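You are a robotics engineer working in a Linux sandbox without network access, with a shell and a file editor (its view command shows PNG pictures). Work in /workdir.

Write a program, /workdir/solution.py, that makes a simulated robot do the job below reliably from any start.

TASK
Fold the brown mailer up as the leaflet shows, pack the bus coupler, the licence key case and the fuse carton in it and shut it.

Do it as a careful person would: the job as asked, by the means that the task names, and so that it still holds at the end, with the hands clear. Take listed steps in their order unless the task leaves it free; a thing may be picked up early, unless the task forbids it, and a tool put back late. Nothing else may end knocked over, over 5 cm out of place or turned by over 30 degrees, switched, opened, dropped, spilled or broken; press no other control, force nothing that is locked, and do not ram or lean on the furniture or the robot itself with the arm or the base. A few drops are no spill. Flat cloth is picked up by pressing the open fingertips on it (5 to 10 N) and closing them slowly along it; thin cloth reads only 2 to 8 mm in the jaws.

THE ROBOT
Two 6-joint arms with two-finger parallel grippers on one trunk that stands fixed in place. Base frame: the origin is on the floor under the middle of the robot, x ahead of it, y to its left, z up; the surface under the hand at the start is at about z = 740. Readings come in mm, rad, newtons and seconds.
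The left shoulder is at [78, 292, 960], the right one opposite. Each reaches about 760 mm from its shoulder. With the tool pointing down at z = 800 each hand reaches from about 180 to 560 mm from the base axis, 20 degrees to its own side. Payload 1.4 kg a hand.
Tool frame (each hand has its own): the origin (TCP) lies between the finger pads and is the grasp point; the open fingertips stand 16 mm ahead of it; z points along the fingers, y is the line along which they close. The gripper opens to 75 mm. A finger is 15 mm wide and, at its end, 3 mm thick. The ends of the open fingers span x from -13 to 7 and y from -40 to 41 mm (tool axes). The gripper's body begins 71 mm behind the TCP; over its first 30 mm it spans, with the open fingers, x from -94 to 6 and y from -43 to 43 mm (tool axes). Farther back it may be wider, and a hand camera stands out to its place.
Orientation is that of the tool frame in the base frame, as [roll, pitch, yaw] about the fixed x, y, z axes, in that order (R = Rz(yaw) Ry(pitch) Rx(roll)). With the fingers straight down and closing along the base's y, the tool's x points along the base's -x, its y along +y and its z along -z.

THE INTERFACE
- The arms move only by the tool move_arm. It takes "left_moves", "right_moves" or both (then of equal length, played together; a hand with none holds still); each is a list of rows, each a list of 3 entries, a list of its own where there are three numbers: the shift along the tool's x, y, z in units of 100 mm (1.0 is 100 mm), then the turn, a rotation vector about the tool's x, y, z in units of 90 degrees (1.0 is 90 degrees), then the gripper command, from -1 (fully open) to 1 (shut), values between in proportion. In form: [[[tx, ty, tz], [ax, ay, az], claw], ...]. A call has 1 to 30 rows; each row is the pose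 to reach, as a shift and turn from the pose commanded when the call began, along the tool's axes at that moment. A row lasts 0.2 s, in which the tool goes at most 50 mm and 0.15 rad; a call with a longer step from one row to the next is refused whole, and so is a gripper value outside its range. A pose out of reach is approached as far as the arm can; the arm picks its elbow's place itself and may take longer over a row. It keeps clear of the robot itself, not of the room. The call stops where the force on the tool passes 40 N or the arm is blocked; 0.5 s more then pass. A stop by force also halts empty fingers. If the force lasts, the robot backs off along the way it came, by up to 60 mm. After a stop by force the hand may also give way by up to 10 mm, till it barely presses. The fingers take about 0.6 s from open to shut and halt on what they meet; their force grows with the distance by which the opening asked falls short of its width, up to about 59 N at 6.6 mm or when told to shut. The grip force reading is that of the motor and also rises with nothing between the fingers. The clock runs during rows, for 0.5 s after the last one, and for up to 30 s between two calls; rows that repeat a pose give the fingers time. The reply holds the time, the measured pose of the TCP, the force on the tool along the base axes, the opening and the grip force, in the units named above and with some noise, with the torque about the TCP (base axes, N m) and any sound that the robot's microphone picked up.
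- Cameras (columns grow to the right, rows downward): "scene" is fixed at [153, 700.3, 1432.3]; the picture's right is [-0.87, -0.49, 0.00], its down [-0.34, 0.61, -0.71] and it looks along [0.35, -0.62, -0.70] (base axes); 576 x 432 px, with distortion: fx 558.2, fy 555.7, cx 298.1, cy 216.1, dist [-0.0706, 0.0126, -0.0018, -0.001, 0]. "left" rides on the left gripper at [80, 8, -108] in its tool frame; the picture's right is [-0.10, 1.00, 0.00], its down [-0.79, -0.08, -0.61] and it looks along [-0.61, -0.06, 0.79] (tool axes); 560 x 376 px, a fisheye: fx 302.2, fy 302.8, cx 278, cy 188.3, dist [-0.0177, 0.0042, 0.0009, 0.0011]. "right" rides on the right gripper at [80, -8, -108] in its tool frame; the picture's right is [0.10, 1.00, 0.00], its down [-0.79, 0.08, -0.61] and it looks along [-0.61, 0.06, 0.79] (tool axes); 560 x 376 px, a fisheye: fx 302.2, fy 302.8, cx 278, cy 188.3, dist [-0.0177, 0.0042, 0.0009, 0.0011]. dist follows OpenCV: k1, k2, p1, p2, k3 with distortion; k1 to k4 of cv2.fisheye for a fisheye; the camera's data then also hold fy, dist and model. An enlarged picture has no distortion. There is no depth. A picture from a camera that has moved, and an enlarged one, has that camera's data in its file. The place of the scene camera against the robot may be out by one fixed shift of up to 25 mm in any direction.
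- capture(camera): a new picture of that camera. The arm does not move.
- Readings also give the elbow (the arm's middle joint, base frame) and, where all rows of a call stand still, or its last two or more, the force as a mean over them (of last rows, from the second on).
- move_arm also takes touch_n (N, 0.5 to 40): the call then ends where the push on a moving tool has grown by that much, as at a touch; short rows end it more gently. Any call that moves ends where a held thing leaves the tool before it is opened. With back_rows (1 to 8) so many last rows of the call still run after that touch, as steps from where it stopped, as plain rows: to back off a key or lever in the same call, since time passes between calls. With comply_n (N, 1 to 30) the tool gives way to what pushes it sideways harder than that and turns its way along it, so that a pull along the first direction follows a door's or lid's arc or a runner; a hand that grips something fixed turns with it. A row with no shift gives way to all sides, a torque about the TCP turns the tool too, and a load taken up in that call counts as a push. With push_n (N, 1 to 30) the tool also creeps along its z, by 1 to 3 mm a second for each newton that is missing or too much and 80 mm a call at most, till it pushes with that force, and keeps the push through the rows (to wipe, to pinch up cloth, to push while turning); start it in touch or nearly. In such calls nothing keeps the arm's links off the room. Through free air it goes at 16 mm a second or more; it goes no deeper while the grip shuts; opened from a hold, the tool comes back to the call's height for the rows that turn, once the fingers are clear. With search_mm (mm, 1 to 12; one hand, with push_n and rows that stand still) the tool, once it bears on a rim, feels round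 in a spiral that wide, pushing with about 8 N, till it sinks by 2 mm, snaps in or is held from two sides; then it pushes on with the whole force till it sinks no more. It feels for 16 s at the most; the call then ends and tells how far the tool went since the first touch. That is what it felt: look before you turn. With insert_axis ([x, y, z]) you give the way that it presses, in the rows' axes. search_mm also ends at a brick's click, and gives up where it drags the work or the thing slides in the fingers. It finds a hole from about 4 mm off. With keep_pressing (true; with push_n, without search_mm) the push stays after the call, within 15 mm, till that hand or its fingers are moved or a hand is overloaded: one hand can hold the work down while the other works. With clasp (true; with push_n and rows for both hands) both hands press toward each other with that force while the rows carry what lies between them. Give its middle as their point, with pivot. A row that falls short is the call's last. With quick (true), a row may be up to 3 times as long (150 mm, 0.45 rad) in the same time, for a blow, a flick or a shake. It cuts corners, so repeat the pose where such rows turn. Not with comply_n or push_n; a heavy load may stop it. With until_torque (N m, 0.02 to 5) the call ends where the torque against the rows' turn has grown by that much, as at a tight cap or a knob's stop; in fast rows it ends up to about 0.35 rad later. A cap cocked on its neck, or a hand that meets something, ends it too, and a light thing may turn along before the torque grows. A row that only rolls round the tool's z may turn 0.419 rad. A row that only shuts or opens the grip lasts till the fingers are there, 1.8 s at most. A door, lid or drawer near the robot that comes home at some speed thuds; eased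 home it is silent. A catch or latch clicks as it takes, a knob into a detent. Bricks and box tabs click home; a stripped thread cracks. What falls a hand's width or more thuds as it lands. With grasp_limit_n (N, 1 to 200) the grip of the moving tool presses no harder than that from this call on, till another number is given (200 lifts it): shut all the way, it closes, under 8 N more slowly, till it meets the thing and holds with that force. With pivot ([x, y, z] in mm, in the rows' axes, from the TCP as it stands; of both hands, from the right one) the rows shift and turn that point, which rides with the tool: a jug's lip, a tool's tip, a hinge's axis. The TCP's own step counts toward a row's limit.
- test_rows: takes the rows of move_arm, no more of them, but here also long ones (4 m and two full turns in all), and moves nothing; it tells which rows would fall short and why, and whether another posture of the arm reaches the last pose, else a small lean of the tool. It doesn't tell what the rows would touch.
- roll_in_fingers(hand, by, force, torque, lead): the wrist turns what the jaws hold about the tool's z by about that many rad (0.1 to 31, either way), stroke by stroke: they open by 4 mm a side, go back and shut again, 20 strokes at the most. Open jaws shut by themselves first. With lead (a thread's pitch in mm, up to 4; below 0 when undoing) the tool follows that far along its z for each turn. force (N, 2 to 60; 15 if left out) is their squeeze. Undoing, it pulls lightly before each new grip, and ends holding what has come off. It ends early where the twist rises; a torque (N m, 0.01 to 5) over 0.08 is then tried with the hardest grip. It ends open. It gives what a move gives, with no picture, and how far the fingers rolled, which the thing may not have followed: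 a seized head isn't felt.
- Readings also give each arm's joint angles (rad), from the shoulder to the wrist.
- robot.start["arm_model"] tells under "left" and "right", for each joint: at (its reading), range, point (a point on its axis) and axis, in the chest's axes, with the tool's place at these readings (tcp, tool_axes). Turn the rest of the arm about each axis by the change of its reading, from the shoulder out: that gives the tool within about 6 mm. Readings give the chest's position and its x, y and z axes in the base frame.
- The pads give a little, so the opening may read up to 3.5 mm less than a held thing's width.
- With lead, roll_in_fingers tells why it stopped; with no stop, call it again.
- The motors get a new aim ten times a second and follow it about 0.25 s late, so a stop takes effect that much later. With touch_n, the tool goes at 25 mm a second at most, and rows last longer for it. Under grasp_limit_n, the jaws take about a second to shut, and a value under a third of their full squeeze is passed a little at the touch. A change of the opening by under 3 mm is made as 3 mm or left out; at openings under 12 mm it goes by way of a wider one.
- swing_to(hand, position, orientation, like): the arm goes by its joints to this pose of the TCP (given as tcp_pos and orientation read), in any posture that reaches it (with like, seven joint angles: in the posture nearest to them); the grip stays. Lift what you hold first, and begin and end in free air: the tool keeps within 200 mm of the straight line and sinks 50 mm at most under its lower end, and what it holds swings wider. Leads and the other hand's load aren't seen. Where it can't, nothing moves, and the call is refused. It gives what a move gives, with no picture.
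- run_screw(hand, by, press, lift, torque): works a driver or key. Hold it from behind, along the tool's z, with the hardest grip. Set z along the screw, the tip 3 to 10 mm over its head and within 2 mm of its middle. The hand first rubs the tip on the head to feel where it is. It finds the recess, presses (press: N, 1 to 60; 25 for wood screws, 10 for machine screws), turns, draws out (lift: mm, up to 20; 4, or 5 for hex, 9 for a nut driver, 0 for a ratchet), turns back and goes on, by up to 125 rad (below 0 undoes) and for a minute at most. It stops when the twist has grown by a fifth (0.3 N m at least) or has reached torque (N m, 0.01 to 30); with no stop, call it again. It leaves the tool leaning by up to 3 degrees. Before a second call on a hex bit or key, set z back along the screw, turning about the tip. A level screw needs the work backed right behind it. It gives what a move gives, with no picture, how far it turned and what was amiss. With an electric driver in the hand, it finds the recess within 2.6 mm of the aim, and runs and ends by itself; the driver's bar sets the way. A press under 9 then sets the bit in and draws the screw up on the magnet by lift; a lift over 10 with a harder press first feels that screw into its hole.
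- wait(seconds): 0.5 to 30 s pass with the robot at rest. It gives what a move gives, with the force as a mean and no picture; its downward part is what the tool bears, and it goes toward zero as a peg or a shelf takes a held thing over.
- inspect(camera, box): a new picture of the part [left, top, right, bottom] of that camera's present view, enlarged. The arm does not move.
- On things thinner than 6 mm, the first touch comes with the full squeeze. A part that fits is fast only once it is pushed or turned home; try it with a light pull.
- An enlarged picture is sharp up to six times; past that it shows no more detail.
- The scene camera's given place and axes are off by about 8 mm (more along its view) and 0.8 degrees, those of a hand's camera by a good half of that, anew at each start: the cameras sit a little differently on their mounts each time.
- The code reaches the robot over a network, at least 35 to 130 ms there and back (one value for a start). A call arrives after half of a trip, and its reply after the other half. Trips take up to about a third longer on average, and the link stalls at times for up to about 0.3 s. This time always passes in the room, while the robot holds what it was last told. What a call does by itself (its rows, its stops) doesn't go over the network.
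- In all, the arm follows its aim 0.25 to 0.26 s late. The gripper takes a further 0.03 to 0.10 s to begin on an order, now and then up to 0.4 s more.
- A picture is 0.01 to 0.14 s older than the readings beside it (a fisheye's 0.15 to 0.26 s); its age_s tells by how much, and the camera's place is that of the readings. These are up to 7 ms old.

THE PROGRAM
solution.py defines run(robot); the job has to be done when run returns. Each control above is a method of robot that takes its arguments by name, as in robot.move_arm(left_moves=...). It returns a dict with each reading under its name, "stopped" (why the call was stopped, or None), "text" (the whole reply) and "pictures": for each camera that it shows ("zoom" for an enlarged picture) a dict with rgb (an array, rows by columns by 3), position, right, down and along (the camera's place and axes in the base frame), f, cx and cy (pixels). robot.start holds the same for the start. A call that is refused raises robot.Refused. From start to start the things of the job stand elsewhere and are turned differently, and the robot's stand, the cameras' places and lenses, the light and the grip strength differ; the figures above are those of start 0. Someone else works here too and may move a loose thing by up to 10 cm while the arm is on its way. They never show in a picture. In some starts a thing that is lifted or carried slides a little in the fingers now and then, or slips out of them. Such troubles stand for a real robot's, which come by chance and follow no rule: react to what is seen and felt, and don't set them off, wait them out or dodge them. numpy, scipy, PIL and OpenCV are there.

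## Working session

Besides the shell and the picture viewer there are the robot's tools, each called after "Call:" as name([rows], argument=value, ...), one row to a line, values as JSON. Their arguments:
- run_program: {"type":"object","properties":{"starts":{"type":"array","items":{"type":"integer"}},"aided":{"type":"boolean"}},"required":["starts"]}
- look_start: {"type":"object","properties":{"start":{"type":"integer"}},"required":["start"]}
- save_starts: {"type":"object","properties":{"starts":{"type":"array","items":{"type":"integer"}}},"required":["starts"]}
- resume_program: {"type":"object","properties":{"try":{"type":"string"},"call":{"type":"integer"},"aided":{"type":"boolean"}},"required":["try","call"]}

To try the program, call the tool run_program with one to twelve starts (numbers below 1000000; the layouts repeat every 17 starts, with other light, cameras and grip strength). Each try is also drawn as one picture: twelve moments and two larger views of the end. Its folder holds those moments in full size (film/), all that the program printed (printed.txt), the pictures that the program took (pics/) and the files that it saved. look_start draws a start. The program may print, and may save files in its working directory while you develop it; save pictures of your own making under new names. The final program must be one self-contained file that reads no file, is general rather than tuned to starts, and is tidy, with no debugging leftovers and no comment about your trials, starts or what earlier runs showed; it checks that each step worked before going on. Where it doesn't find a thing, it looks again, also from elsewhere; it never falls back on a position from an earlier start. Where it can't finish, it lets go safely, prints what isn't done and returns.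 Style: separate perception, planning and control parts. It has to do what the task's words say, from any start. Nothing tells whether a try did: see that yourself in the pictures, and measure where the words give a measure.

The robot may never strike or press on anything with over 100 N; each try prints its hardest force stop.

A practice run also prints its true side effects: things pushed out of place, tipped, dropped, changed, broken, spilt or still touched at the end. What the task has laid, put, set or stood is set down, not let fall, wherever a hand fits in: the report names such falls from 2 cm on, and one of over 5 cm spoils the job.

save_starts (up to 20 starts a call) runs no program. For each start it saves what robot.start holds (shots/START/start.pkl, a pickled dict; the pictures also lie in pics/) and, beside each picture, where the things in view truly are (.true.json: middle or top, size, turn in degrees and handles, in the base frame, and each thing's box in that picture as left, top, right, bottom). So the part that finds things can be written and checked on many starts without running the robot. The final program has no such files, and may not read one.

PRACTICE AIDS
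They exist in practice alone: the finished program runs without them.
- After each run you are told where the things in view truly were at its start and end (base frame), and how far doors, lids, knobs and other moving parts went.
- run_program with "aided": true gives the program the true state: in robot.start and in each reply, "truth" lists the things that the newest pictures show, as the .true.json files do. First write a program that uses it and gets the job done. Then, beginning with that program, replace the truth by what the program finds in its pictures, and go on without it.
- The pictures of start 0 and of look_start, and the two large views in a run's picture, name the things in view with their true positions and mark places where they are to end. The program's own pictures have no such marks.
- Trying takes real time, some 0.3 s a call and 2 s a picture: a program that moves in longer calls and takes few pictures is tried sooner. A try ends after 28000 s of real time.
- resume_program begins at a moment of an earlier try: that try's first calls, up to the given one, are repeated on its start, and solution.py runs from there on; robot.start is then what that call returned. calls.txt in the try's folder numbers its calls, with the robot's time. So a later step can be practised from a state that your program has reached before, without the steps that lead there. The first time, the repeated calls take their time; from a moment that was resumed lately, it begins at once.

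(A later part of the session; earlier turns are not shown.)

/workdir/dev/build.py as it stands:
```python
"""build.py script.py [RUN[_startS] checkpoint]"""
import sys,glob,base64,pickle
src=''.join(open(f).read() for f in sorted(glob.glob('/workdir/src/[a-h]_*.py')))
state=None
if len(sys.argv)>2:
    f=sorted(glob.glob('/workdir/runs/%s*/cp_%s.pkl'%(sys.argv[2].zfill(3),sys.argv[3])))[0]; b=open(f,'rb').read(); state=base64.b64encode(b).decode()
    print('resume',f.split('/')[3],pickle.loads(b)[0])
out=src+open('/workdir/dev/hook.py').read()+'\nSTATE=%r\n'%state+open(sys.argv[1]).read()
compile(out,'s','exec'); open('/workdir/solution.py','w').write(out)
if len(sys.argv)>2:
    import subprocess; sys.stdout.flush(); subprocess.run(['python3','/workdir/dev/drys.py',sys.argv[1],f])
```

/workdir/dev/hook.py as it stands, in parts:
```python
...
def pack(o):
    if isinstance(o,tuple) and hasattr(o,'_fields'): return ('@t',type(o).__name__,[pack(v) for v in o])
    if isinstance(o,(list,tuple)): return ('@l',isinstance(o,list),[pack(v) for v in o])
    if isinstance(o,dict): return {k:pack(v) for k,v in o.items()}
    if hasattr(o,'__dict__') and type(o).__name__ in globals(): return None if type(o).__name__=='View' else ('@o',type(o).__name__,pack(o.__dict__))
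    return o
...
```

```bash
cd /workdir/dev; python3 - <<'E'
s=open('hook.py').read()
s=s.replace("if isinstance(o,dict): return {k:pack(v) for k,v in o.items()}","if isinstance(o,dict): return {k:pack(v) for k,v in o.items() if not callable(v)}")
open('hook.py','w').write(s)
E
python3 build.py s4.py; cat ../src/d_vision.py
```

```text
# ======================================================================================
# Perception
# ======================================================================================

class View:
    """A picture of a hand camera: where the camera was, and what its colours tell."""

    def __init__(self, picture, model, tip, gap):
        self.hand, self.tip = model.hand, tip
        axes = np.column_stack([picture["right"], picture["down"], picture["along"]])
        self.read = vec(*picture["position"]), Rotation.from_matrix(axes).as_matrix()
        self.p, self.R = model.true_camera(tip, self.read)
        self.focal = vec(picture["f"], picture["fy"])
        self.centre = vec(picture["cx"], picture["cy"])
        self.bend = [*picture["dist"][::-1], 1.0]
        self._sort_colours(picture["rgb"])
        self.hidden = self._robot_parts(Pose(*model.true_tip(*tip), gap))
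        self.evidence = ((2 * self.card - 1) * (1 - self.hidden)).astype(np.float32)

    def _sort_colours(self, rgb):
        """The gripper's grey body at the lower rim of the picture tells what is neutral."""
        smooth = gaussian_filter(rgb.astype(np.float32), (0.6, 0.6, 0)) + 4
        self.height, self.width = smooth.shape[:2]
        body = smooth[-32:-6, self.width // 2 - 50:self.width // 2 + 50].reshape(-1, 3)
        self.rgb = smooth / np.exp(np.median(np.log(body / body[:, 1:2]), axis=0)).astype(np.float32)
        log = np.log(self.rgb)
        self.red, self.yellow = log[..., 0] - log[..., 1], log[..., 1] - log[..., 2]
        self.table = ramp(self.red, -0.03, -0.1) * ramp(self.yellow, 0.04, 0.12) * ramp(self.red, -0.36, -0.28)
        light = self.rgb.mean(axis=2)
        self.light = light / np.average(light, weights=self.table + 1e-3)
        self.card = (ramp(self.red, 0.0, 0.09) * ramp(self.yellow, 0.08, 0.16) * ramp(self.yellow, 0.75, 0.55)
                     * ramp(self.light, 0.22, 0.38))
        self.pale = (ramp(self.red, -0.16, -0.08) * ramp(self.red, 0.12, 0.08) * ramp(self.yellow, 0.4, 0.25)
                     * ramp(self.light, 1.2, 1.4))
        self.tints = {"green": ramp(self.red, -0.28, -0.42) * ramp(self.yellow, 0.15, 0.3),
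                      "blue": ramp(self.red + self.yellow, -0.3, -0.6),
                      "yellow": ramp(self.yellow, 0.45, 0.75) * ramp(self.red, -0.15, 0.0),
                      "grey": ramp(np.abs(self.red + 0.03), 0.15, 0.1) * ramp(np.abs(self.yellow + 0.05), 0.18, 0.13)}

    def _robot_parts(self, hand):
        """Grey patches that reach in from the picture's rim and are dark or lie where the gripper is."""
        gripper = cv2.dilate(silhouette(self, gripper_corners(hand)), np.ones((21, 21)))
        grey = (self.tints["grey"] > 0.5) & ((self.light < 0.72) | (gripper > 0))
        grey = cv2.morphologyEx(grey.astype(np.uint8), cv2.MORPH_OPEN, np.ones((5, 5)))
        patches = cv2.connectedComponents(cv2.dilate(grey, np.ones((7, 7))))[1]
        at_rim = np.concatenate([patches[0], patches[-1], patches[:, 0], patches[:, -1]])
        return np.isin(patches, at_rim[at_rim > 0]).astype(np.float32)

    def project(self, points, camera=None):
        p, R = camera or (self.p, self.R)
        q = (np.asarray(points) - p) @ R
        radius = np.hypot(q[..., 0], q[..., 1]) + 1e-9
        angle = np.minimum(np.arctan2(radius, q[..., 2]), 1.5)
        return self.centre + self.focal * q[..., :2] * (angle * np.polyval(self.bend, angle**2) / radius)[..., None]

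    def shows(self, pixels, margin=4):
        return np.all((pixels >= margin) & (pixels < vec(self.width, self.height) - margin - 1), axis=-1)

    @staticmethod
    def sample(image, pixels, order=1):
        return map_coordinates(image, [pixels[..., 1], pixels[..., 0]], order=order, mode="nearest")


def silhouette(view, bodies):
    """The pixels that some convex bodies cover."""
    mask = np.zeros(view.card.shape, np.uint8)
    for points in bodies:
        cv2.fillConvexPoly(mask, cv2.convexHull(np.round(16 * view.project(points)).astype(np.int32)), 1, shift=4)
    return mask


class TableMap:
    """A grid over the table: rows along x, columns along y."""

    def __init__(self, cell, x_range=(0, 900), y_range=(-620, 620)):
        self.cell = cell
        x, y = np.meshgrid(np.arange(*x_range, cell), np.arange(*y_range, cell), indexing="ij")
        self.points = np.stack([x, y, np.full(x.shape, TABLE_Z)], axis=-1)

    @classmethod
    def around(cls, place):
        return cls(2.0, (place.x - 130, place.x + 130), (place.y - 130, place.y + 130))

    def paint(self, view, image, height=0.0):
        """A layer of a picture laid on the table, and which cells the picture shows."""
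        pixels = view.project(self.points + vec(0, 0, height))
        steep = np.linalg.norm(self.points - view.p, axis=-1) < 2.2 * (view.p[2] - TABLE_Z)
        seen = steep & view.shows(pixels) & (view.sample(view.hidden, pixels, 0) == 0)
        return view.sample(image, pixels), seen

    def mosaic(self, views, layer, height):
        """A layer of several pictures laid on the table; those taken from most nearly above count most."""
        total, weights = 0.0, 1e-9
        for view in views:
            values, seen = self.paint(view, layer(view), height)
            weight = seen / (1 + (np.linalg.norm(self.points[..., :2] - view.p[:2], axis=-1) / 150)**6)
            total, weights = total + weight * values, weights + weight
        return total / weights


def find_thing(name, views, grid, floor=0.0):
    """Where a thing lies: the best match of its size, its tint and its pale label. None if nothing matches."""
    thing = THINGS[name]
    tints = [grid.mosaic(views, lambda view: view.tints[tint], floor + THING_HEIGHT / 2) for tint in thing.tints]
    label = grid.mosaic(views, lambda view: view.pale, floor + THING_HEIGHT / 2)
    body = cv2.morphologyEx(np.max([*tints, label], axis=0), cv2.MORPH_CLOSE, np.ones(2 * [int(15 / grid.cell)]))
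    offsets = TableMap(grid.cell, (-60, 61), (-60, 61)).points
    best = (0.6, None)
    for yaw in range(-90, 90, 4):
        beyond = np.max(np.abs(offsets @ rot_z(yaw))[..., :2] - (thing.length / 2, thing.width / 2), axis=-1)
        top, around = ramp(beyond, 3, -3), ramp(beyond, 0, 9) * ramp(beyond, 18, 15)
        score = (mean_under(body, top) - mean_under(body, around)) * (
            ramp(mean_under(tints[0], top), 0.02, 0.07) * ramp(mean_under(label, top), 0.01, 0.04))
        at = np.unravel_index(np.argmax(score), score.shape)
        if score[at] > best[0]:
            best = score[at], Frame(*grid.points[at][:2], yaw)
    return best[1]


def mean_under(image, shape):
    return cv2.filter2D(image, -1, shape / shape.sum(), borderType=cv2.BORDER_CONSTANT)


class Room:
    """The table's front edge, and what stands on the table apart from the flat blank and the things to pack."""

    def __init__(self, views, blank, things):
        grid = TableMap(4.0)
        table, seen = np.array([grid.paint(view, view.table) for view in views]).transpose(1, 0, 2, 3)
        bare = np.max(table * seen, axis=0) > 0.5
        self.edge = grid.points[np.argmax(bare.sum(axis=1) > 40), 0, 0]
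        taken = cv2.morphologyEx((seen.any(axis=0) & ~bare).astype(np.uint8), cv2.MORPH_OPEN, np.ones((3, 3)))
        points = grid.points[(taken > 0) & (grid.points[..., 0] > self.edge + 12)]
        known = np.vstack([*placed_plates(blank, {}), *(thing_rim(*thing) for thing in things.items())])
        self.standing = points[~on_blank(blank.to_local(points)) & (distances(points, known) > 16)] + vec(0, 0, 45)


def search_blank(views):
    """The rough place of the flat blank: the best match of its shape to the card in the pictures."""
    grid = TableMap(8.0)
    evidence = np.zeros(grid.points.shape[:2], np.float32)
    for view in views:
        card, seen = grid.paint(view, view.card)
        evidence += seen * (2 * card - 1)
    offsets = TableMap(grid.cell, (-328, 329), (-328, 329)).points
    best = (-np.inf, None)
    for yaw in range(0, 360, 4):
        local = (offsets @ rot_z(yaw))[..., :2]
        shape = on_blank(local.reshape(-1, 2)).reshape(local.shape[:2]).astype(np.float32)
        score = cv2.filter2D(evidence, -1, 2 * shape - cv2.dilate(shape, np.ones((9, 9))),
                             borderType=cv2.BORDER_CONSTANT)
        at = np.unravel_index(np.argmax(score), score.shape)
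        if score[at] > best[0]:
            best = score[at], Frame(*grid.points[at][:2], yaw)
    return best[1]


def find_rim(view, pixels, outward, reach):
    """Near each pixel, the place where card ends in the outward direction, and whether it does."""
    steps = np.arange(-reach - 2, reach + 2.01, 0.5)
    lines = pixels[:, None] + steps[None, :, None] * outward[:, None]
    card = view.sample(view.card, lines)
    drop = edge = card[:, :-8] - card[:, 8:]
    if reach <= 4:
        red = view.sample(view.rgb[..., 0], lines)
        edge = (red[:, 3:-5] - red[:, 5:-3]) * (drop > 0.3)
    rows, at = np.arange(len(pixels)), np.clip(np.argmax(edge, axis=1), 1, edge.shape[1] - 2)
    before, peak, after = edge[rows, at - 1], edge[rows, at], edge[rows, at + 1]
    shift = steps[4:-4][at] + 0.5 * np.clip((before - after) / (2 * (before - 2 * peak + after) - 1e-9), -1, 1)
    found = pixels + shift[:, None] * outward
    return found, view.shows(found) & (drop[rows, at] > 0.4) & (view.sample(view.hidden, found, 0) == 0)


def pixel_normals(view, points, normals, camera=None):
    """Pixels of points on level rims, and the direction across the rim at each."""
    pixels = view.project(points, camera)
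    along = view.project(points + np.cross((0, 0, 1), normals), camera) - pixels
    across = along[:, ::-1] * (1, -1) / (np.linalg.norm(along, axis=1, keepdims=True) + 1e-9)
    return pixels, across * np.sign(np.sum(across * (view.project(points + normals, camera) - pixels), 1))[:, None]


def robust_step(residuals, size, scale, damping):
    """One Gauss-Newton step from zero that gives little weight to residuals beyond scale."""
    r = residuals(np.zeros(size))
    J = np.column_stack([(residuals(0.1 * unit) - r) / 0.1 for unit in np.eye(size)])
    weights = 1 / (1 + (r / scale)**2)
    return -np.linalg.solve(J.T @ (J * weights[:, None]) + damping * np.eye(size), J.T @ (weights * r))


Sighting = namedtuple("Sighting", "hand tip read p R")


def sight_blank(view, guess):
    """The camera's place and axes in the frame of the flat blank; None if its outline doesn't fit."""
    points, normals = BLANK_RIM
    p, R = guess.to_local(view.p), guess.R.T @ view.R
    for reach in (30, 24, 16, 10, 6, 4, 3, 3):
        pixels, across = pixel_normals(view, points, normals, (p, R))
        found, good = find_rim(view, pixels, across, reach)
        if good.sum() < 60:
            return None

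        def misses(x):
            camera = p + x[:3], from_rotvec(x[3:] / 200) @ R
            return np.sum((view.project(points[good], camera) - found[good]) * across[good], axis=1)

        for _ in range(4):
            x = robust_step(misses, 6, max(0.5, reach / 4), 0.3 if reach > 6 else 0.02)
            p, R = p + x[:3], from_rotvec(x[3:] / 200) @ R
    close = np.sum(np.abs(misses(np.zeros(6))) < 0.7)
    open_to_view = np.sum(view.shows(pixels) & (view.sample(view.hidden, pixels, 0) == 0))
    return Sighting(view.hand, view.tip, view.read, p, R) if close > max(70, 0.55 * open_to_view) else None


def blank_frame(view, sighting):
    """Where the blank lies by one picture."""
    R = view.R @ sighting.R.T
    yaw = np.degrees(np.arctan2(R[1, 0] - R[0, 1], R[0, 0] + R[1, 1]))
    return Frame(*(view.p - R @ sighting.p)[:2], yaw)


def all_agree(sightings, models, frame):
    """Whether all sightings show the blank in the same place."""
    return all(np.linalg.norm(frame.to_world(seen.p) - models[seen.hand].true_camera(seen.tip, seen.read)[0]) < 10
               for seen in sightings)


def cover(views, box, angles):
    """By how many pixels card outweighs other things within the mailer's silhouette."""
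    plates = placed_plates(box, angles)
    return sum(cv2.sumElems(view.evidence * silhouette(view, plates))[0] for view in views)


def rim_pixels(view, box, angles):
    """The pixels of the plates' points, the direction across the rim at each, and which the robot doesn't hide."""
    pixels = view.project(np.vstack(placed_plates(box, angles)))
    along = view.project(np.vstack(placed_plates(box, angles, 1.0))) - pixels
    across = along[:, ::-1] * (1, -1) / (np.linalg.norm(along, axis=1, keepdims=True) + 1e-9)
    return pixels, across, view.shows(pixels) & (view.sample(view.hidden, pixels, 0) == 0) & across.any(axis=1)


def outline_marks(view, box, angles, reach):
    """The plates' points that lie on the silhouette and in view; the way out there; where card ends, and if it does."""
    mask = silhouette(view, placed_plates(box, angles))
    pixels, across, shown = rim_pixels(view, box, angles)
    side = view.sample(mask, pixels - 1.8 * across, 0).astype(int) - view.sample(mask, pixels + 1.8 * across, 0)
    index = np.flatnonzero((side != 0) & shown)
    outward = (side[:, None] * across)[index]
    return index, outward, *find_rim(view, pixels[index], outward, reach)


def fit_outline(views, box, angles, creases):
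    """The mailer's frame and the angles of some creases by its outline, and the share of the outline that fits."""
    def unpack(x):
        return (Frame(box.x + x[0], box.y + x[1], box.yaw + x[2] / 2),
                {**angles, **{name: angles[name] + change for name, change in zip(creases, x[3:])}})

    def misses(x, marks):
        points = np.vstack(placed_plates(*unpack(x)))
        return np.concatenate([np.sum((view.project(points[index]) - found) * outward, axis=1)[good]
                               for view, (index, outward, found, good) in zip(views, marks)])

    x = np.zeros(3 + len(creases))
    for reach in (16, 12, 8, 5, 5):
        marks = [outline_marks(view, *unpack(x), reach) for view in views]
        for _ in range(2):
            x = x + robust_step(lambda step: np.append(misses(x + step, marks), (x + step) / 3), len(x), reach / 4, 0.5)
    return *unpack(x), np.sum(np.abs(misses(x, marks)) < 3) / max(40, sum(len(index) for index, *_ in marks))


def unobstructed(view, box, angles, points):
    """Which of some points no panel hides from the camera."""
    eye, points, free = box.to_local(view.p), box.to_local(points), np.ones(len(points), bool)
    for name, (R, t) in fold(angles).items():
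        start, rays = (eye - t) @ R, (points - eye) @ R
        share = (CARD / 2 - start[2]) / (rays[:, 2] + 1e-9)
        in_front = (share > 0) & ((1 - share) * np.linalg.norm(rays, axis=1) > 6)
        free &= ~(in_front & inside(PANELS[name].outline, start + share[:, None] * rays))
    return free


def rim_contrast(views, box, angles, flap):
    """How sharply the brightness changes across the free rim of a flap; this also shows against other card."""
    rim, steps = free_rim(flap), []
    for view in views:
        pixels, across, shown = (values[rim] for values in rim_pixels(view, box, angles))
        shown &= unobstructed(view, box, angles, np.vstack(placed_plates(box, angles))[rim])
        line = np.log([view.sample(view.light, pixels + offset * across) for offset in np.arange(-2.5, 3)])
        steps += list(np.minimum(np.abs(line[3:] - line[:3]).max(axis=0), 0.2)[shown])
    return np.sum(steps) / (len(steps) + 15)


def nearby_frames(box, shifts, turns):
    return [Frame(box.x + dx, box.y + dy, box.yaw + turn) for dx, dy, turn in product(shifts, shifts, turns)]


def likeliest_angle(views, box, angles, crease):
    """A large panel is told by the silhouette; a small flap also by its rim, as it often lies before other card."""
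    def score(angle):
        trial = {**angles, crease: angle}
        contrast = rim_contrast(views, box, trial, crease) if crease in SMALL_FLAPS else 0.0
        return cover(views, box, trial) + 20000 * contrast - 3 * abs(angle - angles[crease])

    return max(possible_angles(crease), key=score)


def read_mailer(views, box, guesses, creases):
    """The mailer's frame, its angles and the share of its outline that fits, from guesses at the angles."""
    small, large = ([name for name in PANELS if name in creases and (name in SMALL_FLAPS) == kind] for kind in (1, 0))
    angles = dict(max(guesses, key=lambda guess: cover(views, box, guess)))
    for shift, turn in ((10, 3), (4, 1.5)):
        frames = nearby_frames(box, (0, -shift, shift), (0, -turn, turn))
        box = max(frames, key=lambda frame: cover(views, frame, angles))
        for name in large:
            angles[name] = likeliest_angle(views, box, angles, name)
    box, angles, _ = fit_outline(views, box, angles, large)
    for name in small:
        angles[name] = likeliest_angle(views, box, angles, name)
    return fit_outline(views, box, angles, large + small)


def search_mailer(views, box, angles):
    """The rough frame of a mailer that has been moved."""
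    for shifts, turns in ((range(-120, 121, 30), (0, -20, 20)), ((0, -15, 15), range(-24, 25, 6))):
        box = max(nearby_frames(box, shifts, turns), key=lambda frame: cover(views, frame, angles))
    return box


def lies_inside(name, views, box, floor):
    """Whether a thing's tints show on top of what the mailer holds."""
    x, y = np.meshgrid(np.arange(-40, 41, 2.0), np.arange(-66, 67, 2.0))
    points = box.to_world(np.stack([x, y, np.full(x.shape, floor + THING_HEIGHT)], axis=-1))
    return any(view.sample(sum(view.tints[tint] for tint in THINGS[name].tints) * (1 - view.hidden),
                           view.project(points)).mean() > 0.08 for view in views)


def calibrate(groups, frames, touches):
    """The arm models and blank frames that explain what was seen and felt.

    There is one group of sightings for each frame; a touch is a hand, its pose read and the true height.
    """
    count = len(ArmModel.SPREAD)

    def unpack(x):
        models = {hand: ArmModel(hand, ArmModel.USUAL + ArmModel.SPREAD * x[i * count:(i + 1) * count])
                  for i, hand in enumerate(HANDS)}
        moves = x[2 * count:].reshape(-1, 3)
        return models, [Frame(f.x + m[0], f.y + m[1], f.yaw + m[2]) for f, m in zip(frames, moves)]

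    def misses(x):
        models, placed = unpack(x)
        result = [x[:2 * count], [(models[hand].true_tip(*tip)[0][2] - z) / 0.6 for hand, tip, z in touches]]
        for group, frame in zip(groups, placed):
            for seen in group:
                p, R = models[seen.hand].true_camera(seen.tip, seen.read)
                turn = to_rotvec(frame.R @ seen.R @ R.T)
                result += [(frame.to_world(seen.p) - p + np.cross(turn, 200 * R[:, 2])) / 0.7, np.degrees(turn) / 0.15]
        return np.concatenate(result)

    x = np.zeros(2 * count + 3 * len(frames))
    for scale in (100, 100, 4, 3):
        x = x + robust_step(lambda step: misses(x + step), len(x), scale, 1e-4)
    return unpack(x)
```

Call:
run_program(starts=[34,35,36,37,38,39,40,43,44,49,50,41], aided=true)

```text
start 34: the program ran to its end; ended at 998 s after 464 calls; force stops 0; side effects: parcel box is still touched; picture: runs/084_start34/film.png
truly, at the start (base frame, mm): brown mailer middle [322.0, 86.0, 741.0], turned -57.0 degrees; bus coupler middle [506.0, -125.0, 748.0], turned 82.0 degrees; brown mailer inside top [325.0, 89.0, 743.0], turned -57.0 degrees; licence key case middle [243.0, -199.0, 748.0], turned 92.0 degrees; fuse carton middle [509.0, 365.0, 748.0], turned 171.0 degrees; brown mailer left back ear middle [336.0, 223.0, 741.0], turned to 0.0 degrees (shut 90.0, open 0.0); brown mailer right front ear middle [308.0, -50.0, 741.0], turned to -0.0 degrees (shut 90.0, open 0.0); brown mailer left outer wall middle [255.0, 191.0, 741.0], turned to -0.0 degrees (shut 90.0, open 0.0); brown mailer left wall top middle [234.0, 223.0, 741.0], turned to -0.0 degrees (shut 90.0, open 0.0); brown mailer left lid wing middle [411.0, 266.0, 741.0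], turned to 0.0 degrees (shut 90.0, open 0.0); brown mailer right wall top middle [410.0, -51.0, 741.0], turned to -0.0 degrees (shut 90.0, open 0.0); brown mailer right outer wall middle [389.0, -18.0, 741.0], turned to -0.0 degrees (shut 90.0, open 0.0); brown mailer left inner wall middle [214.0, 255.0, 741.0], turned to -0.0 degrees (shut 90.0, open 0.0); brown mailer right inner wall middle [430.0, -82.0, 741.0], turned to -0.0 degrees (shut 90.0, open 0.0); brown mailer back wall middle [395.0, 134.0, 741.0], turned to -0.0 degrees (shut 90.0, open 0.0); brown mailer lid middle [467.0, 180.0, 741.0], turned to -0.0 degrees (shut 90.0, open 0.0)
truly, at the end (base frame, mm): brown mailer middle [175.0, -308.0, 826.0], turned 173.0 degrees; brown mailer inside top [176.0, -312.0, 826.0], turned 173.0 degrees; licence key case middle [211.0, -329.0, 792.0], turned -7.0 degrees; fuse carton middle [227.0, -329.0, 796.0], turned -7.0 degrees; brown mailer right lid wing middle [258.0, -329.0, 934.0], turned to 91.5 degrees (shut 90.0, open 0.0); brown mailer right wall top middle [216.0, -309.0, 929.0], turned to 88.4 degrees (shut 90.0, open 0.0); brown mailer right outer wall middle [181.0, -306.0, 921.0], turned to 89.6 degrees (shut 90.0, open 0.0); brown mailer right inner wall middle [185.0, -307.0, 915.0], turned to 91.0 degrees (shut 90.0, open 0.0); brown mailer lid middle [285.0, -358.0, 863.0], turned to 13.5 degrees (shut 90.0, open 0.0); brown mailer tuck flap middle [339.0, -320.0, 879.0], turned to 69.8 degrees (shut 90.0, open 0.0); brown mailer back wall middle [205.0, -362.0, 838.0], turned to 88.6 degrees (shut 90.0, open 0.0); brown mailer front wall middle [212.0, -257.0, 836.0], turned to 87.4 degrees (shut 90.0, open 0.0); brown mailer left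 lid wing middle [304.0, -335.0, 789.0], turned to 92.8 degrees (shut 90.0, open 0.0); brown mailer left wall top middle [268.0, -316.0, 767.0], turned to 86.2 degrees (shut 90.0, open 0.0); brown mailer left inner wall middle [235.0, -313.0, 759.0], turned to 94.2 degrees (shut 90.0, open 0.0); brown mailer left outer wall middle [235.0, -314.0, 753.0], turned to 89.6 degrees (shut 90.0, open 0.0)
truly, parts that move: brown mailer left back ear turns from 90 (shut) to 0 (open) degrees: 0 at the start, -27 to 152.1 on the way, 89.7 at the end; brown mailer right front ear turns from 90 (shut) to 0 (open) degrees: -0 at the start, -8.7 to 152.2 on the way, 89.4 at the end; brown mailer left outer wall turns from 90 (shut) to 0 (open) degrees: -0 at the start, -0.1 to 90.3 on the way, 89.6 at the end; brown mailer left wall top turns from 90 (shut) to 0 (open) degrees: -0 at the start, -0 to 95.7 on the way, 86.2 at the end; brown mailer left lid wing turns from 90 (shut) to 0 (open) degrees: 0 at the start, 0 to 155.9 on the way, 92.8 at the end; brown mailer right wall top turns from 90 (shut) to 0 (open) degrees: -0 at the start, -0 to 96.5 on the way, 88.4 at the end; brown mailer right outer wall turns from 90 (shut) to 0 (open) degrees: -0 at the start, -0 to 90.3 on the way, 89.6 at the end; brown mailer left inner wall turns from 90 (shut) to 0 (open) degrees: -0 at the start, -0 to 113.9 on the way, 94.2 at the end

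start 35: the program ran to its end; ended at 1132 s after 538 calls; force stops 0; side effects: none; picture: runs/084_start35/film.png
truly, at the start (base frame, mm): brown mailer middle [427.0, 135.0, 741.0], turned 88.0 degrees; bus coupler middle [369.0, -219.0, 748.0], turned 3.0 degrees; brown mailer inside top [423.0, 135.0, 743.0], turned 88.0 degrees; licence key case middle [609.0, -133.0, 748.0], turned -153.0 degrees; fuse carton middle [476.0, 418.0, 748.0], turned 94.0 degrees; brown mailer left lid wing middle [252.0, 38.0, 741.0], turned to 0.0 degrees (shut 90.0, open 0.0); brown mailer left back ear middle [338.0, 30.0, 741.0], turned to 0.0 degrees (shut 90.0, open 0.0); brown mailer left wall top middle [422.0, -28.0, 741.0], turned to -0.0 degrees (shut 90.0, open 0.0); brown mailer left inner wall middle [420.0, -65.0, 741.0], turned to -0.0 degrees (shut 90.0, open 0.0); brown mailer lid middle [254.0, 141.0, 741.0], turned to -0.0 degrees (shut 90.0, open 0.0); brown mailer left outer wall middle [423.0, 11.0, 741.0], turned to -0.0 degrees (shut 90.0, open 0.0); brown mailer back wall middle [339.0, 138.0, 741.0], turned to -0.0 degrees (shut 90.0, open 0.0); brown mailer right lid wing middle [258.0, 244.0, 741.0], turned to 0.0 degrees (shut 90.0, open 0.0); brown mailer right back ear middle [345.0, 246.0, 741.0], turned to 0.0 degrees (shut 90.0, open 0.0); brown mailer tuck flap middle [173.0, 143.0, 741.0], turned to -0.0 degrees (shut 90.0, open 0.0); brown mailer right outer wall middle [430.0, 259.0, 741.0], turned to -0.0 degrees (shut 90.0, open 0.0)
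truly, at the end (base frame, mm): brown mailer middle [392.0, 6.0, 741.0], turned -87.0 degrees; bus coupler middle [401.0, -1.0, 751.0], turned 95.0 degrees; licence key case middle [399.0, -9.0, 767.0], turned -87.0 degrees; fuse carton middle [394.0, 10.0, 783.0], turned -85.0 degrees; earplugs middle [252.0, -460.0, 762.0], turned -90.0 degrees; folded blue t-shirt middle [446.0, -412.0, 771.0], turned -89.0 degrees; folded blue t-shirt middle [448.0, -408.0, 750.0], turned -91.0 degrees; brown mailer left wall top middle [388.0, 91.0, 813.0], turned to 87.5 degrees (shut 90.0, open 0.0); brown mailer right wall top middle [396.0, -79.0, 813.0], turned to 87.2 degrees (shut 90.0, open 0.0); brown mailer left outer wall middle [387.0, 94.0, 777.0], turned to 89.6 degrees (shut 90.0, open 0.0); brown mailer left inner wall middle [388.0, 87.0, 778.0], turned to 92.0 degrees (shut 90.0, open 0.0); brown mailer right outer wall middle [396.0, -83.0, 777.0], turned to 89.6 degrees (shut 90.0, open 0.0); brown mailer left lid wing middle [390.0, 82.0, 784.0], turned to 91.9 degrees (shut 90.0, open 0.0); brown mailer right inner wall middle [396.0, -76.0, 778.0], turned to 92.2 degrees (shut 90.0, open 0.0); brown mailer right lid wing middle [398.0, -71.0, 784.0], turned to 89.3 degrees (shut 90.0, open 0.0); brown mailer lid middle [392.0, 6.0, 810.0], turned to 91.6 degrees (shut 90.0, open 0.0)
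truly, parts that move: brown mailer left lid wing turns from 90 (shut) to 0 (open) degrees: 0 at the start, 0 to 155.9 on the way, 91.9 at the end; brown mailer left back ear turns from 90 (shut) to 0 (open) degrees: 0 at the start, -21.5 to 151.6 on the way, 89.5 at the end; brown mailer left wall top turns from 90 (shut) to 0 (open) degrees: -0 at the start, -0 to 89.5 on the way, 87.5 at the end; brown mailer left inner wall turns from 90 (shut) to 0 (open) degrees: -0 at the start, -0 to 111.7 on the way, 92 at the end; brown mailer lid turns from 90 (shut) to 0 (open) degrees: -0 at the start, -4.1 to 91.6 on the way, 91.6 at the end; brown mailer left outer wall turns from 90 (shut) to 0 (open) degrees: -0 at the start, -0 to 90.3 on the way, 89.6 at the end; brown mailer back wall turns from 90 (shut) to 0 (open) degrees: -0 at the start, -0 to 144.4 on the way, 91.1 at the end; brown mailer right lid wing turns from 90 (shut) to 0 (open) degrees: 0 at the start, 0 to 153.3 on the way, 89.3 at the end

start 36: the program ran to its end; ended at 1028 s after 447 calls; force stops 0; side effects: parcel box front is still touched; picture: runs/084_start36/film.png
truly, at the start (base frame, mm): brown mailer middle [455.0, 53.0, 741.0], turned -71.0 degrees; bus coupler middle [283.0, -161.0, 748.0], turned 84.0 degrees; brown mailer inside top [459.0, 54.0, 743.0], turned -71.0 degrees; licence key case middle [553.0, -258.0, 748.0], turned 91.0 degrees; fuse carton middle [521.0, 296.0, 748.0], turned -171.0 degrees; brown mailer left wall top middle [401.0, 206.0, 741.0], turned to -0.0 degrees (shut 90.0, open 0.0); brown mailer left inner wall middle [389.0, 242.0, 741.0], turned to -0.0 degrees (shut 90.0, open 0.0); brown mailer left outer wall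 middle [414.0, 170.0, 741.0], turned to -0.0 degrees (shut 90.0, open 0.0); brown mailer left front ear middle [339.0, 126.0, 741.0], turned to -0.0 degrees (shut 90.0, open 0.0); brown mailer right front ear middle [410.0, -77.0, 741.0], turned to -0.0 degrees (shut 90.0, open 0.0); brown mailer left back ear middle [500.0, 182.0, 741.0], turned to 0.0 degrees (shut 90.0, open 0.0); brown mailer front wall middle [373.0, 24.0, 741.0], turned to 0.0 degrees (shut 90.0, open 0.0); brown mailer right outer wall middle [496.0, -65.0, 741.0], turned to -0.0 degrees (shut 90.0, open 0.0); brown mailer right wall top middle [509.0, -101.0, 741.0], turned to -0.0 degrees (shut 90.0, open 0.0); brown mailer back wall middle [537.0, 81.0, 741.0], turned to -0.0 degrees (shut 90.0, open 0.0); brown mailer left lid wing middle [583.0, 206.0, 741.0], turned to 0.0 degrees (shut 90.0, open 0.0)
truly, at the end (base frame, mm): brown mailer middle [382.0, 2.0, 742.0], turned -89.0 degrees; bus coupler middle [295.0, -277.0, 748.0], turned 84.0 degrees; licence key case middle [553.0, -258.0, 748.0], turned 91.0 degrees; fuse carton middle [583.0, 356.0, 748.0], turned -171.0 degrees; brown mailer right front ear middle [355.0, -84.0, 776.0], turned to 88.7 degrees (shut 90.0, open 0.0); brown mailer front wall middle [331.0, 1.0, 777.0], turned to 89.7 degrees (shut 90.0, open 0.0); brown mailer right back ear middle [428.0, -85.0, 782.0], turned to 82.1 degrees (shut 90.0, open 0.0); brown mailer right outer wall middle [385.0, -121.0, 742.0], turned to 0.6 degrees (shut 90.0, open 0.0); brown mailer back wall middle [447.0, 4.0, 775.0], turned to 67.6 degrees (shut 90.0, open 0.0); brown mailer right wall top middle [386.0, -160.0, 742.0], turned to 0.7 degrees (shut 90.0, open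 0.0); brown mailer left inner wall middle [381.0, 84.0, 779.0], turned to 95.3 degrees (shut 90.0, open 0.0); brown mailer left wall top middle [380.0, 88.0, 813.0], turned to 84.1 degrees (shut 90.0, open 0.0); brown mailer left outer wall middle [380.0, 91.0, 777.0], turned to 89.6 degrees (shut 90.0, open 0.0); brown mailer right lid wing middle [481.0, -98.0, 853.0], turned to 0.2 degrees (shut 90.0, open 0.0); brown mailer lid middle [479.0, 5.0, 854.0], turned to 1.0 degrees (shut 90.0, open 0.0); brown mailer left back ear middle [424.0, 88.0, 782.0], turned to 89.8 degrees (shut 90.0, open 0.0)
truly, parts that move: brown mailer left wall top turns from 90 (shut) to 0 (open) degrees: -0 at the start, -0 to 90 on the way, 84.1 at the end; brown mailer left inner wall turns from 90 (shut) to 0 (open) degrees: -0 at the start, -0 to 111.4 on the way, 95.3 at the end; brown mailer left outer wall turns from 90 (shut) to 0 (open) degrees: -0 at the start, -0 to 90.3 on the way, 89.6 at the end; brown mailer left front ear turns from 90 (shut) to 0 (open) degrees: -0 at the start, -5.5 to 156.9 on the way, 89.5 at the end; brown mailer right front ear turns from 90 (shut) to 0 (open) degrees: -0 at the start, -5.5 to 151.6 on the way, 88.7 at the end; brown mailer left back ear turns from 90 (shut) to 0 (open) degrees: 0 at the start, -27.9 to 152 on the way, 89.8 at the end; brown mailer front wall turns from 90 (shut) to 0 (open) degrees: 0 at the start, 0 to 137.7 on the way, 89.7 at the end; brown mailer right outer wall turns from 90 (shut) to 0 (open) degrees: -0 at the start, -0 to 9.8 on the way, 0.6 at the end

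start 37: the program ran to its end; ended at 1014 s after 462 calls; force stops 0; side effects: none; picture: runs/084_start37/film.png
truly, at the start (base frame, mm): brown mailer middle [353.0, 79.0, 741.0], turned -114.0 degrees; bus coupler middle [523.0, -154.0, 748.0], turned 22.0 degrees; brown mailer inside top [357.0, 78.0, 743.0], turned -114.0 degrees; licence key case middle [311.0, -207.0, 748.0], turned -157.0 degrees; fuse carton middle [613.0, 320.0, 748.0], turned -33.0 degrees; brown mailer left front ear middle [319.0, 213.0, 741.0], turned to -0.0 degrees (shut 90.0, open 0.0); brown mailer left outer wall middle [404.0, 193.0, 741.0], turned to -0.0 degrees (shut 90.0, open 0.0); brown mailer left wall top middle [420.0, 228.0, 741.0], turned to -0.0 degrees (shut 90.0, open 0.0); brown mailer left inner wall middle [435.0, 263.0, 741.0], turned to -0.0 degrees (shut 90.0, open 0.0); brown mailer front wall middle [274.0, 115.0, 741.0], turned to 0.0 degrees (shut 90.0, open 0.0); brown mailer right inner wall middle [271.0, -104.0, 741.0], turned to -0.0 degrees (shut 90.0, open 0.0); brown mailer right wall top middle [286.0, -69.0, 741.0], turned to -0.0 degrees (shut 90.0, open 0.0); brown mailer left back ear middle [475.0, 143.0, 741.0], turned to 0.0 degrees (shut 90.0, open 0.0); brown mailer right outer wall middle [302.0, -34.0, 741.0], turned to -0.0 degrees (shut 90.0, open 0.0); brown mailer right back ear middle [387.0, -54.0, 741.0], turned to 0.0 degrees (shut 90.0, open 0.0); brown mailer back wall middle [433.0, 44.0, 741.0], turned to -0.0 degrees (shut 90.0, open 0.0)
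truly, at the end (base frame, mm): brown mailer middle [394.0, -13.0, 741.0], turned -89.0 degrees; licence key case middle [397.0, -21.0, 767.0], turned -87.0 degrees; fuse carton middle [396.0, -6.0, 783.0], turned -87.0 degrees; earplugs middle [302.0, -560.0, 762.0], turned -90.0 degrees; brown mailer right wall top middle [395.0, -98.0, 813.0], turned to 89.3 degrees (shut 90.0, open 0.0); brown mailer left wall top middle [393.0, 72.0, 813.0], turned to 90.2 degrees (shut 90.0, open 0.0); brown mailer right outer wall middle [395.0, -102.0, 777.0], turned to 89.6 degrees (shut 90.0, open 0.0); brown mailer right inner wall middle [395.0, -95.0, 778.0], turned to 90.2 degrees (shut 90.0, open 0.0); brown mailer right lid wing middle [397.0, -90.0, 784.0], turned to 91.2 degrees (shut 90.0, open 0.0); brown mailer left outer wall middle [393.0, 75.0, 777.0], turned to 89.6 degrees (shut 90.0, open 0.0); brown mailer left inner wall middle [393.0, 68.0, 778.0], turned to 89.2 degrees (shut 90.0, open 0.0); brown mailer left lid wing middle [395.0, 64.0, 784.0], turned to 89.2 degrees (shut 90.0, open 0.0); folded blue t-shirt middle [495.0, -512.0, 771.0], turned -89.0 degrees; folded blue t-shirt middle [498.0, -508.0, 750.0], turned -91.0 degrees; brown mailer lid middle [394.0, -13.0, 810.0], turned to 91.6 degrees (shut 90.0, open 0.0); brown mailer front wall middle [342.0, -14.0, 777.0], turned to 89.3 degrees (shut 90.0, open 0.0)
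truly, parts that move: brown mailer left front ear turns from 90 (shut) to 0 (open) degrees: -0 at the start, -7.8 to 156.2 on the way, 89.5 at the end; brown mailer left outer wall turns from 90 (shut) to 0 (open) degrees: -0 at the start, -0.1 to 90.3 on the way, 89.6 at the end; brown mailer left wall top turns from 90 (shut) to 0 (open) degrees: -0 at the start, -0 to 96.4 on the way, 90.2 at the end; brown mailer left inner wall turns from 90 (shut) to 0 (open) degrees: -0 at the start, -0 to 111.2 on the way, 89.2 at the end; brown mailer front wall turns from 90 (shut) to 0 (open) degrees: 0 at the start, 0 to 138.9 on the way, 89.3 at the end; brown mailer right inner wall turns from 90 (shut) to 0 (open) degrees: -0 at the start, -0 to 111.2 on the way, 90.2 at the end; brown mailer right wall top turns from 90 (shut) to 0 (open) degrees: -0 at the start, -0 to 97.8 on the way, 89.3 at the end; brown mailer left back ear turns from 90 (shut) to 0 (open) degrees: 0 at the start, -27.2 to 152 on the way, 89.5 at the end

start 38: the program ran to its end; ended at 1064 s after 486 calls; force stops 0; side effects: none; picture: runs/084_start38/film.png
truly, at the start (base frame, mm): brown mailer middle [416.0, 20.0, 741.0], turned -101.0 degrees; bus coupler middle [386.0, -275.0, 748.0], turned 7.0 degrees; brown mailer inside top [420.0, 19.0, 743.0], turned -101.0 degrees; licence key case middle [608.0, -228.0, 748.0], turned -155.0 degrees; fuse carton middle [596.0, 397.0, 748.0], turned 22.0 degrees; brown mailer left front ear middle [353.0, 142.0, 741.0], turned to -0.0 degrees (shut 90.0, open 0.0); brown mailer front wall middle [331.0, 36.0, 741.0], turned to 0.0 degrees (shut 90.0, open 0.0); brown mailer left outer wall middle [440.0,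 141.0, 741.0], turned to -0.0 degrees (shut 90.0, open 0.0); brown mailer left wall top middle [447.0, 180.0, 741.0], turned to -0.0 degrees (shut 90.0, open 0.0); earplugs middle [352.0, -510.0, 762.0], turned -90.0 degrees; brown mailer left inner wall middle [454.0, 217.0, 741.0], turned to -0.0 degrees (shut 90.0, open 0.0); brown mailer right front ear middle [311.0, -70.0, 741.0], turned to -0.0 degrees (shut 90.0, open 0.0); brown mailer left back ear middle [520.0, 109.0, 741.0], turned to 0.0 degrees (shut 90.0, open 0.0); brown mailer back wall middle [502.0, 3.0, 741.0], turned to -0.0 degrees (shut 90.0, open 0.0); brown mailer right outer wall middle [392.0, -102.0, 741.0], turned to -0.0 degrees (shut 90.0, open 0.0); brown mailer right wall top middle [385.0, -140.0, 741.0], turned to -0.0 degrees (shut 90.0, open 0.0)
truly, at the end (base frame, mm): brown mailer middle [404.0, 2.0, 741.0], turned -85.0 degrees; licence key case middle [409.0, -7.0, 767.0], turned -86.0 degrees; fuse carton middle [408.0, 7.0, 783.0], turned -84.0 degrees; earplugs middle [352.0, -510.0, 762.0], turned -90.0 degrees; brown mailer left wall top middle [397.0, 87.0, 813.0], turned to 90.3 degrees (shut 90.0, open 0.0); brown mailer right wall top middle [411.0, -83.0, 813.0], turned to 89.9 degrees (shut 90.0, open 0.0); brown mailer left outer wall middle [397.0, 90.0, 777.0], turned to 89.6 degrees (shut 90.0, open 0.0); brown mailer left inner wall middle [397.0, 83.0, 778.0], turned to 89.1 degrees (shut 90.0, open 0.0); brown mailer left lid wing middle [400.0, 78.0, 784.0], turned to 91.1 degrees (shut 90.0, open 0.0); brown mailer right outer wall middle [411.0, -86.0, 777.0], turned to 89.6 degrees (shut 90.0, open 0.0); brown mailer right inner wall middle [411.0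, -79.0, 778.0], turned to 89.5 degrees (shut 90.0, open 0.0); brown mailer right lid wing middle [412.0, -74.0, 784.0], turned to 91.7 degrees (shut 90.0, open 0.0); folded blue t-shirt middle [546.0, -462.0, 771.0], turned -89.0 degrees; folded blue t-shirt middle [548.0, -458.0, 750.0], turned -91.0 degrees; brown mailer lid middle [404.0, 2.0, 810.0], turned to 91.6 degrees (shut 90.0, open 0.0); brown mailer front wall middle [352.0, -2.0, 777.0], turned to 89.3 degrees (shut 90.0, open 0.0)
truly, parts that move: brown mailer left front ear turns from 90 (shut) to 0 (open) degrees: -0 at the start, -9.3 to 156.7 on the way, 89.5 at the end; brown mailer front wall turns from 90 (shut) to 0 (open) degrees: 0 at the start, 0 to 139.6 on the way, 89.3 at the end; brown mailer left outer wall turns from 90 (shut) to 0 (open) degrees: -0 at the start, -0.1 to 90.3 on the way, 89.6 at the end; brown mailer left wall top turns from 90 (shut) to 0 (open) degrees: -0 at the start, -0 to 95.7 on the way, 90.3 at the end; brown mailer left inner wall turns from 90 (shut) to 0 (open) degrees: -0 at the start, -0 to 112.1 on the way, 89.1 at the end; brown mailer right front ear turns from 90 (shut) to 0 (open) degrees: -0 at the start, -9.3 to 150.7 on the way, 89.5 at the end; brown mailer left back ear turns from 90 (shut) to 0 (open) degrees: 0 at the start, -26.7 to 153.3 on the way, 89.5 at the end; brown mailer back wall turns from 90 (shut) to 0 (open) degrees: -0 at the start, -0 to 146.2 on the way, 91.1 at the end

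start 39: the program ran to its end; ended at 942 s after 438 calls; force stops 0; side effects: parcel fuses was dropped, not set down; fuse carton was let fall 10 cm into its place; picture: runs/084_start39/film.png
truly, at the start (base frame, mm): brown mailer middle [418.0, 129.0, 741.0], turned -155.0 degrees; bus coupler middle [353.0, -191.0, 748.0], turned 147.0 degrees; brown mailer inside top [420.0, 126.0, 743.0], turned -155.0 degrees; licence key case middle [563.0, -192.0, 748.0], turned 76.0 degrees; fuse carton middle [636.0, 337.0, 748.0], turned -41.0 degrees; brown mailer right inner wall middle [237.0, 43.0, 741.0], turned to -0.0 degrees (shut 90.0, open 0.0); brown mailer right back ear middle [358.0, 6.0, 741.0], turned to 0.0 degrees (shut 90.0, open 0.0); brown mailer right wall top middle [271.0, 60.0, 741.0], turned to -0.0 degrees (shut 90.0, open 0.0); brown mailer right lid wing middle [399.0, -70.0, 741.0], turned to 0.0 degrees (shut 90.0, open 0.0); brown mailer right outer wall middle [306.0, 76.0, 741.0], turned to -0.0 degrees (shut 90.0, open 0.0); brown mailer right front ear middle [284.0, 160.0, 741.0], turned to -0.0 degrees (shut 90.0, open 0.0); brown mailer back wall middle [456.0, 51.0, 741.0], turned to -0.0 degrees (shut 90.0, open 0.0); brown mailer front wall middle [381.0, 208.0, 741.0], turned to 0.0 degrees (shut 90.0, open 0.0); brown mailer lid middle [492.0, -26.0, 741.0], turned to -0.0 degrees (shut 90.0, open 0.0); brown mailer tuck flap middle [527.0, -100.0, 741.0], turned to -0.0 degrees (shut 90.0, open 0.0); brown mailer left front ear middle [479.0, 253.0, 741.0], turned to -0.0 degrees (shut 90.0, open 0.0)
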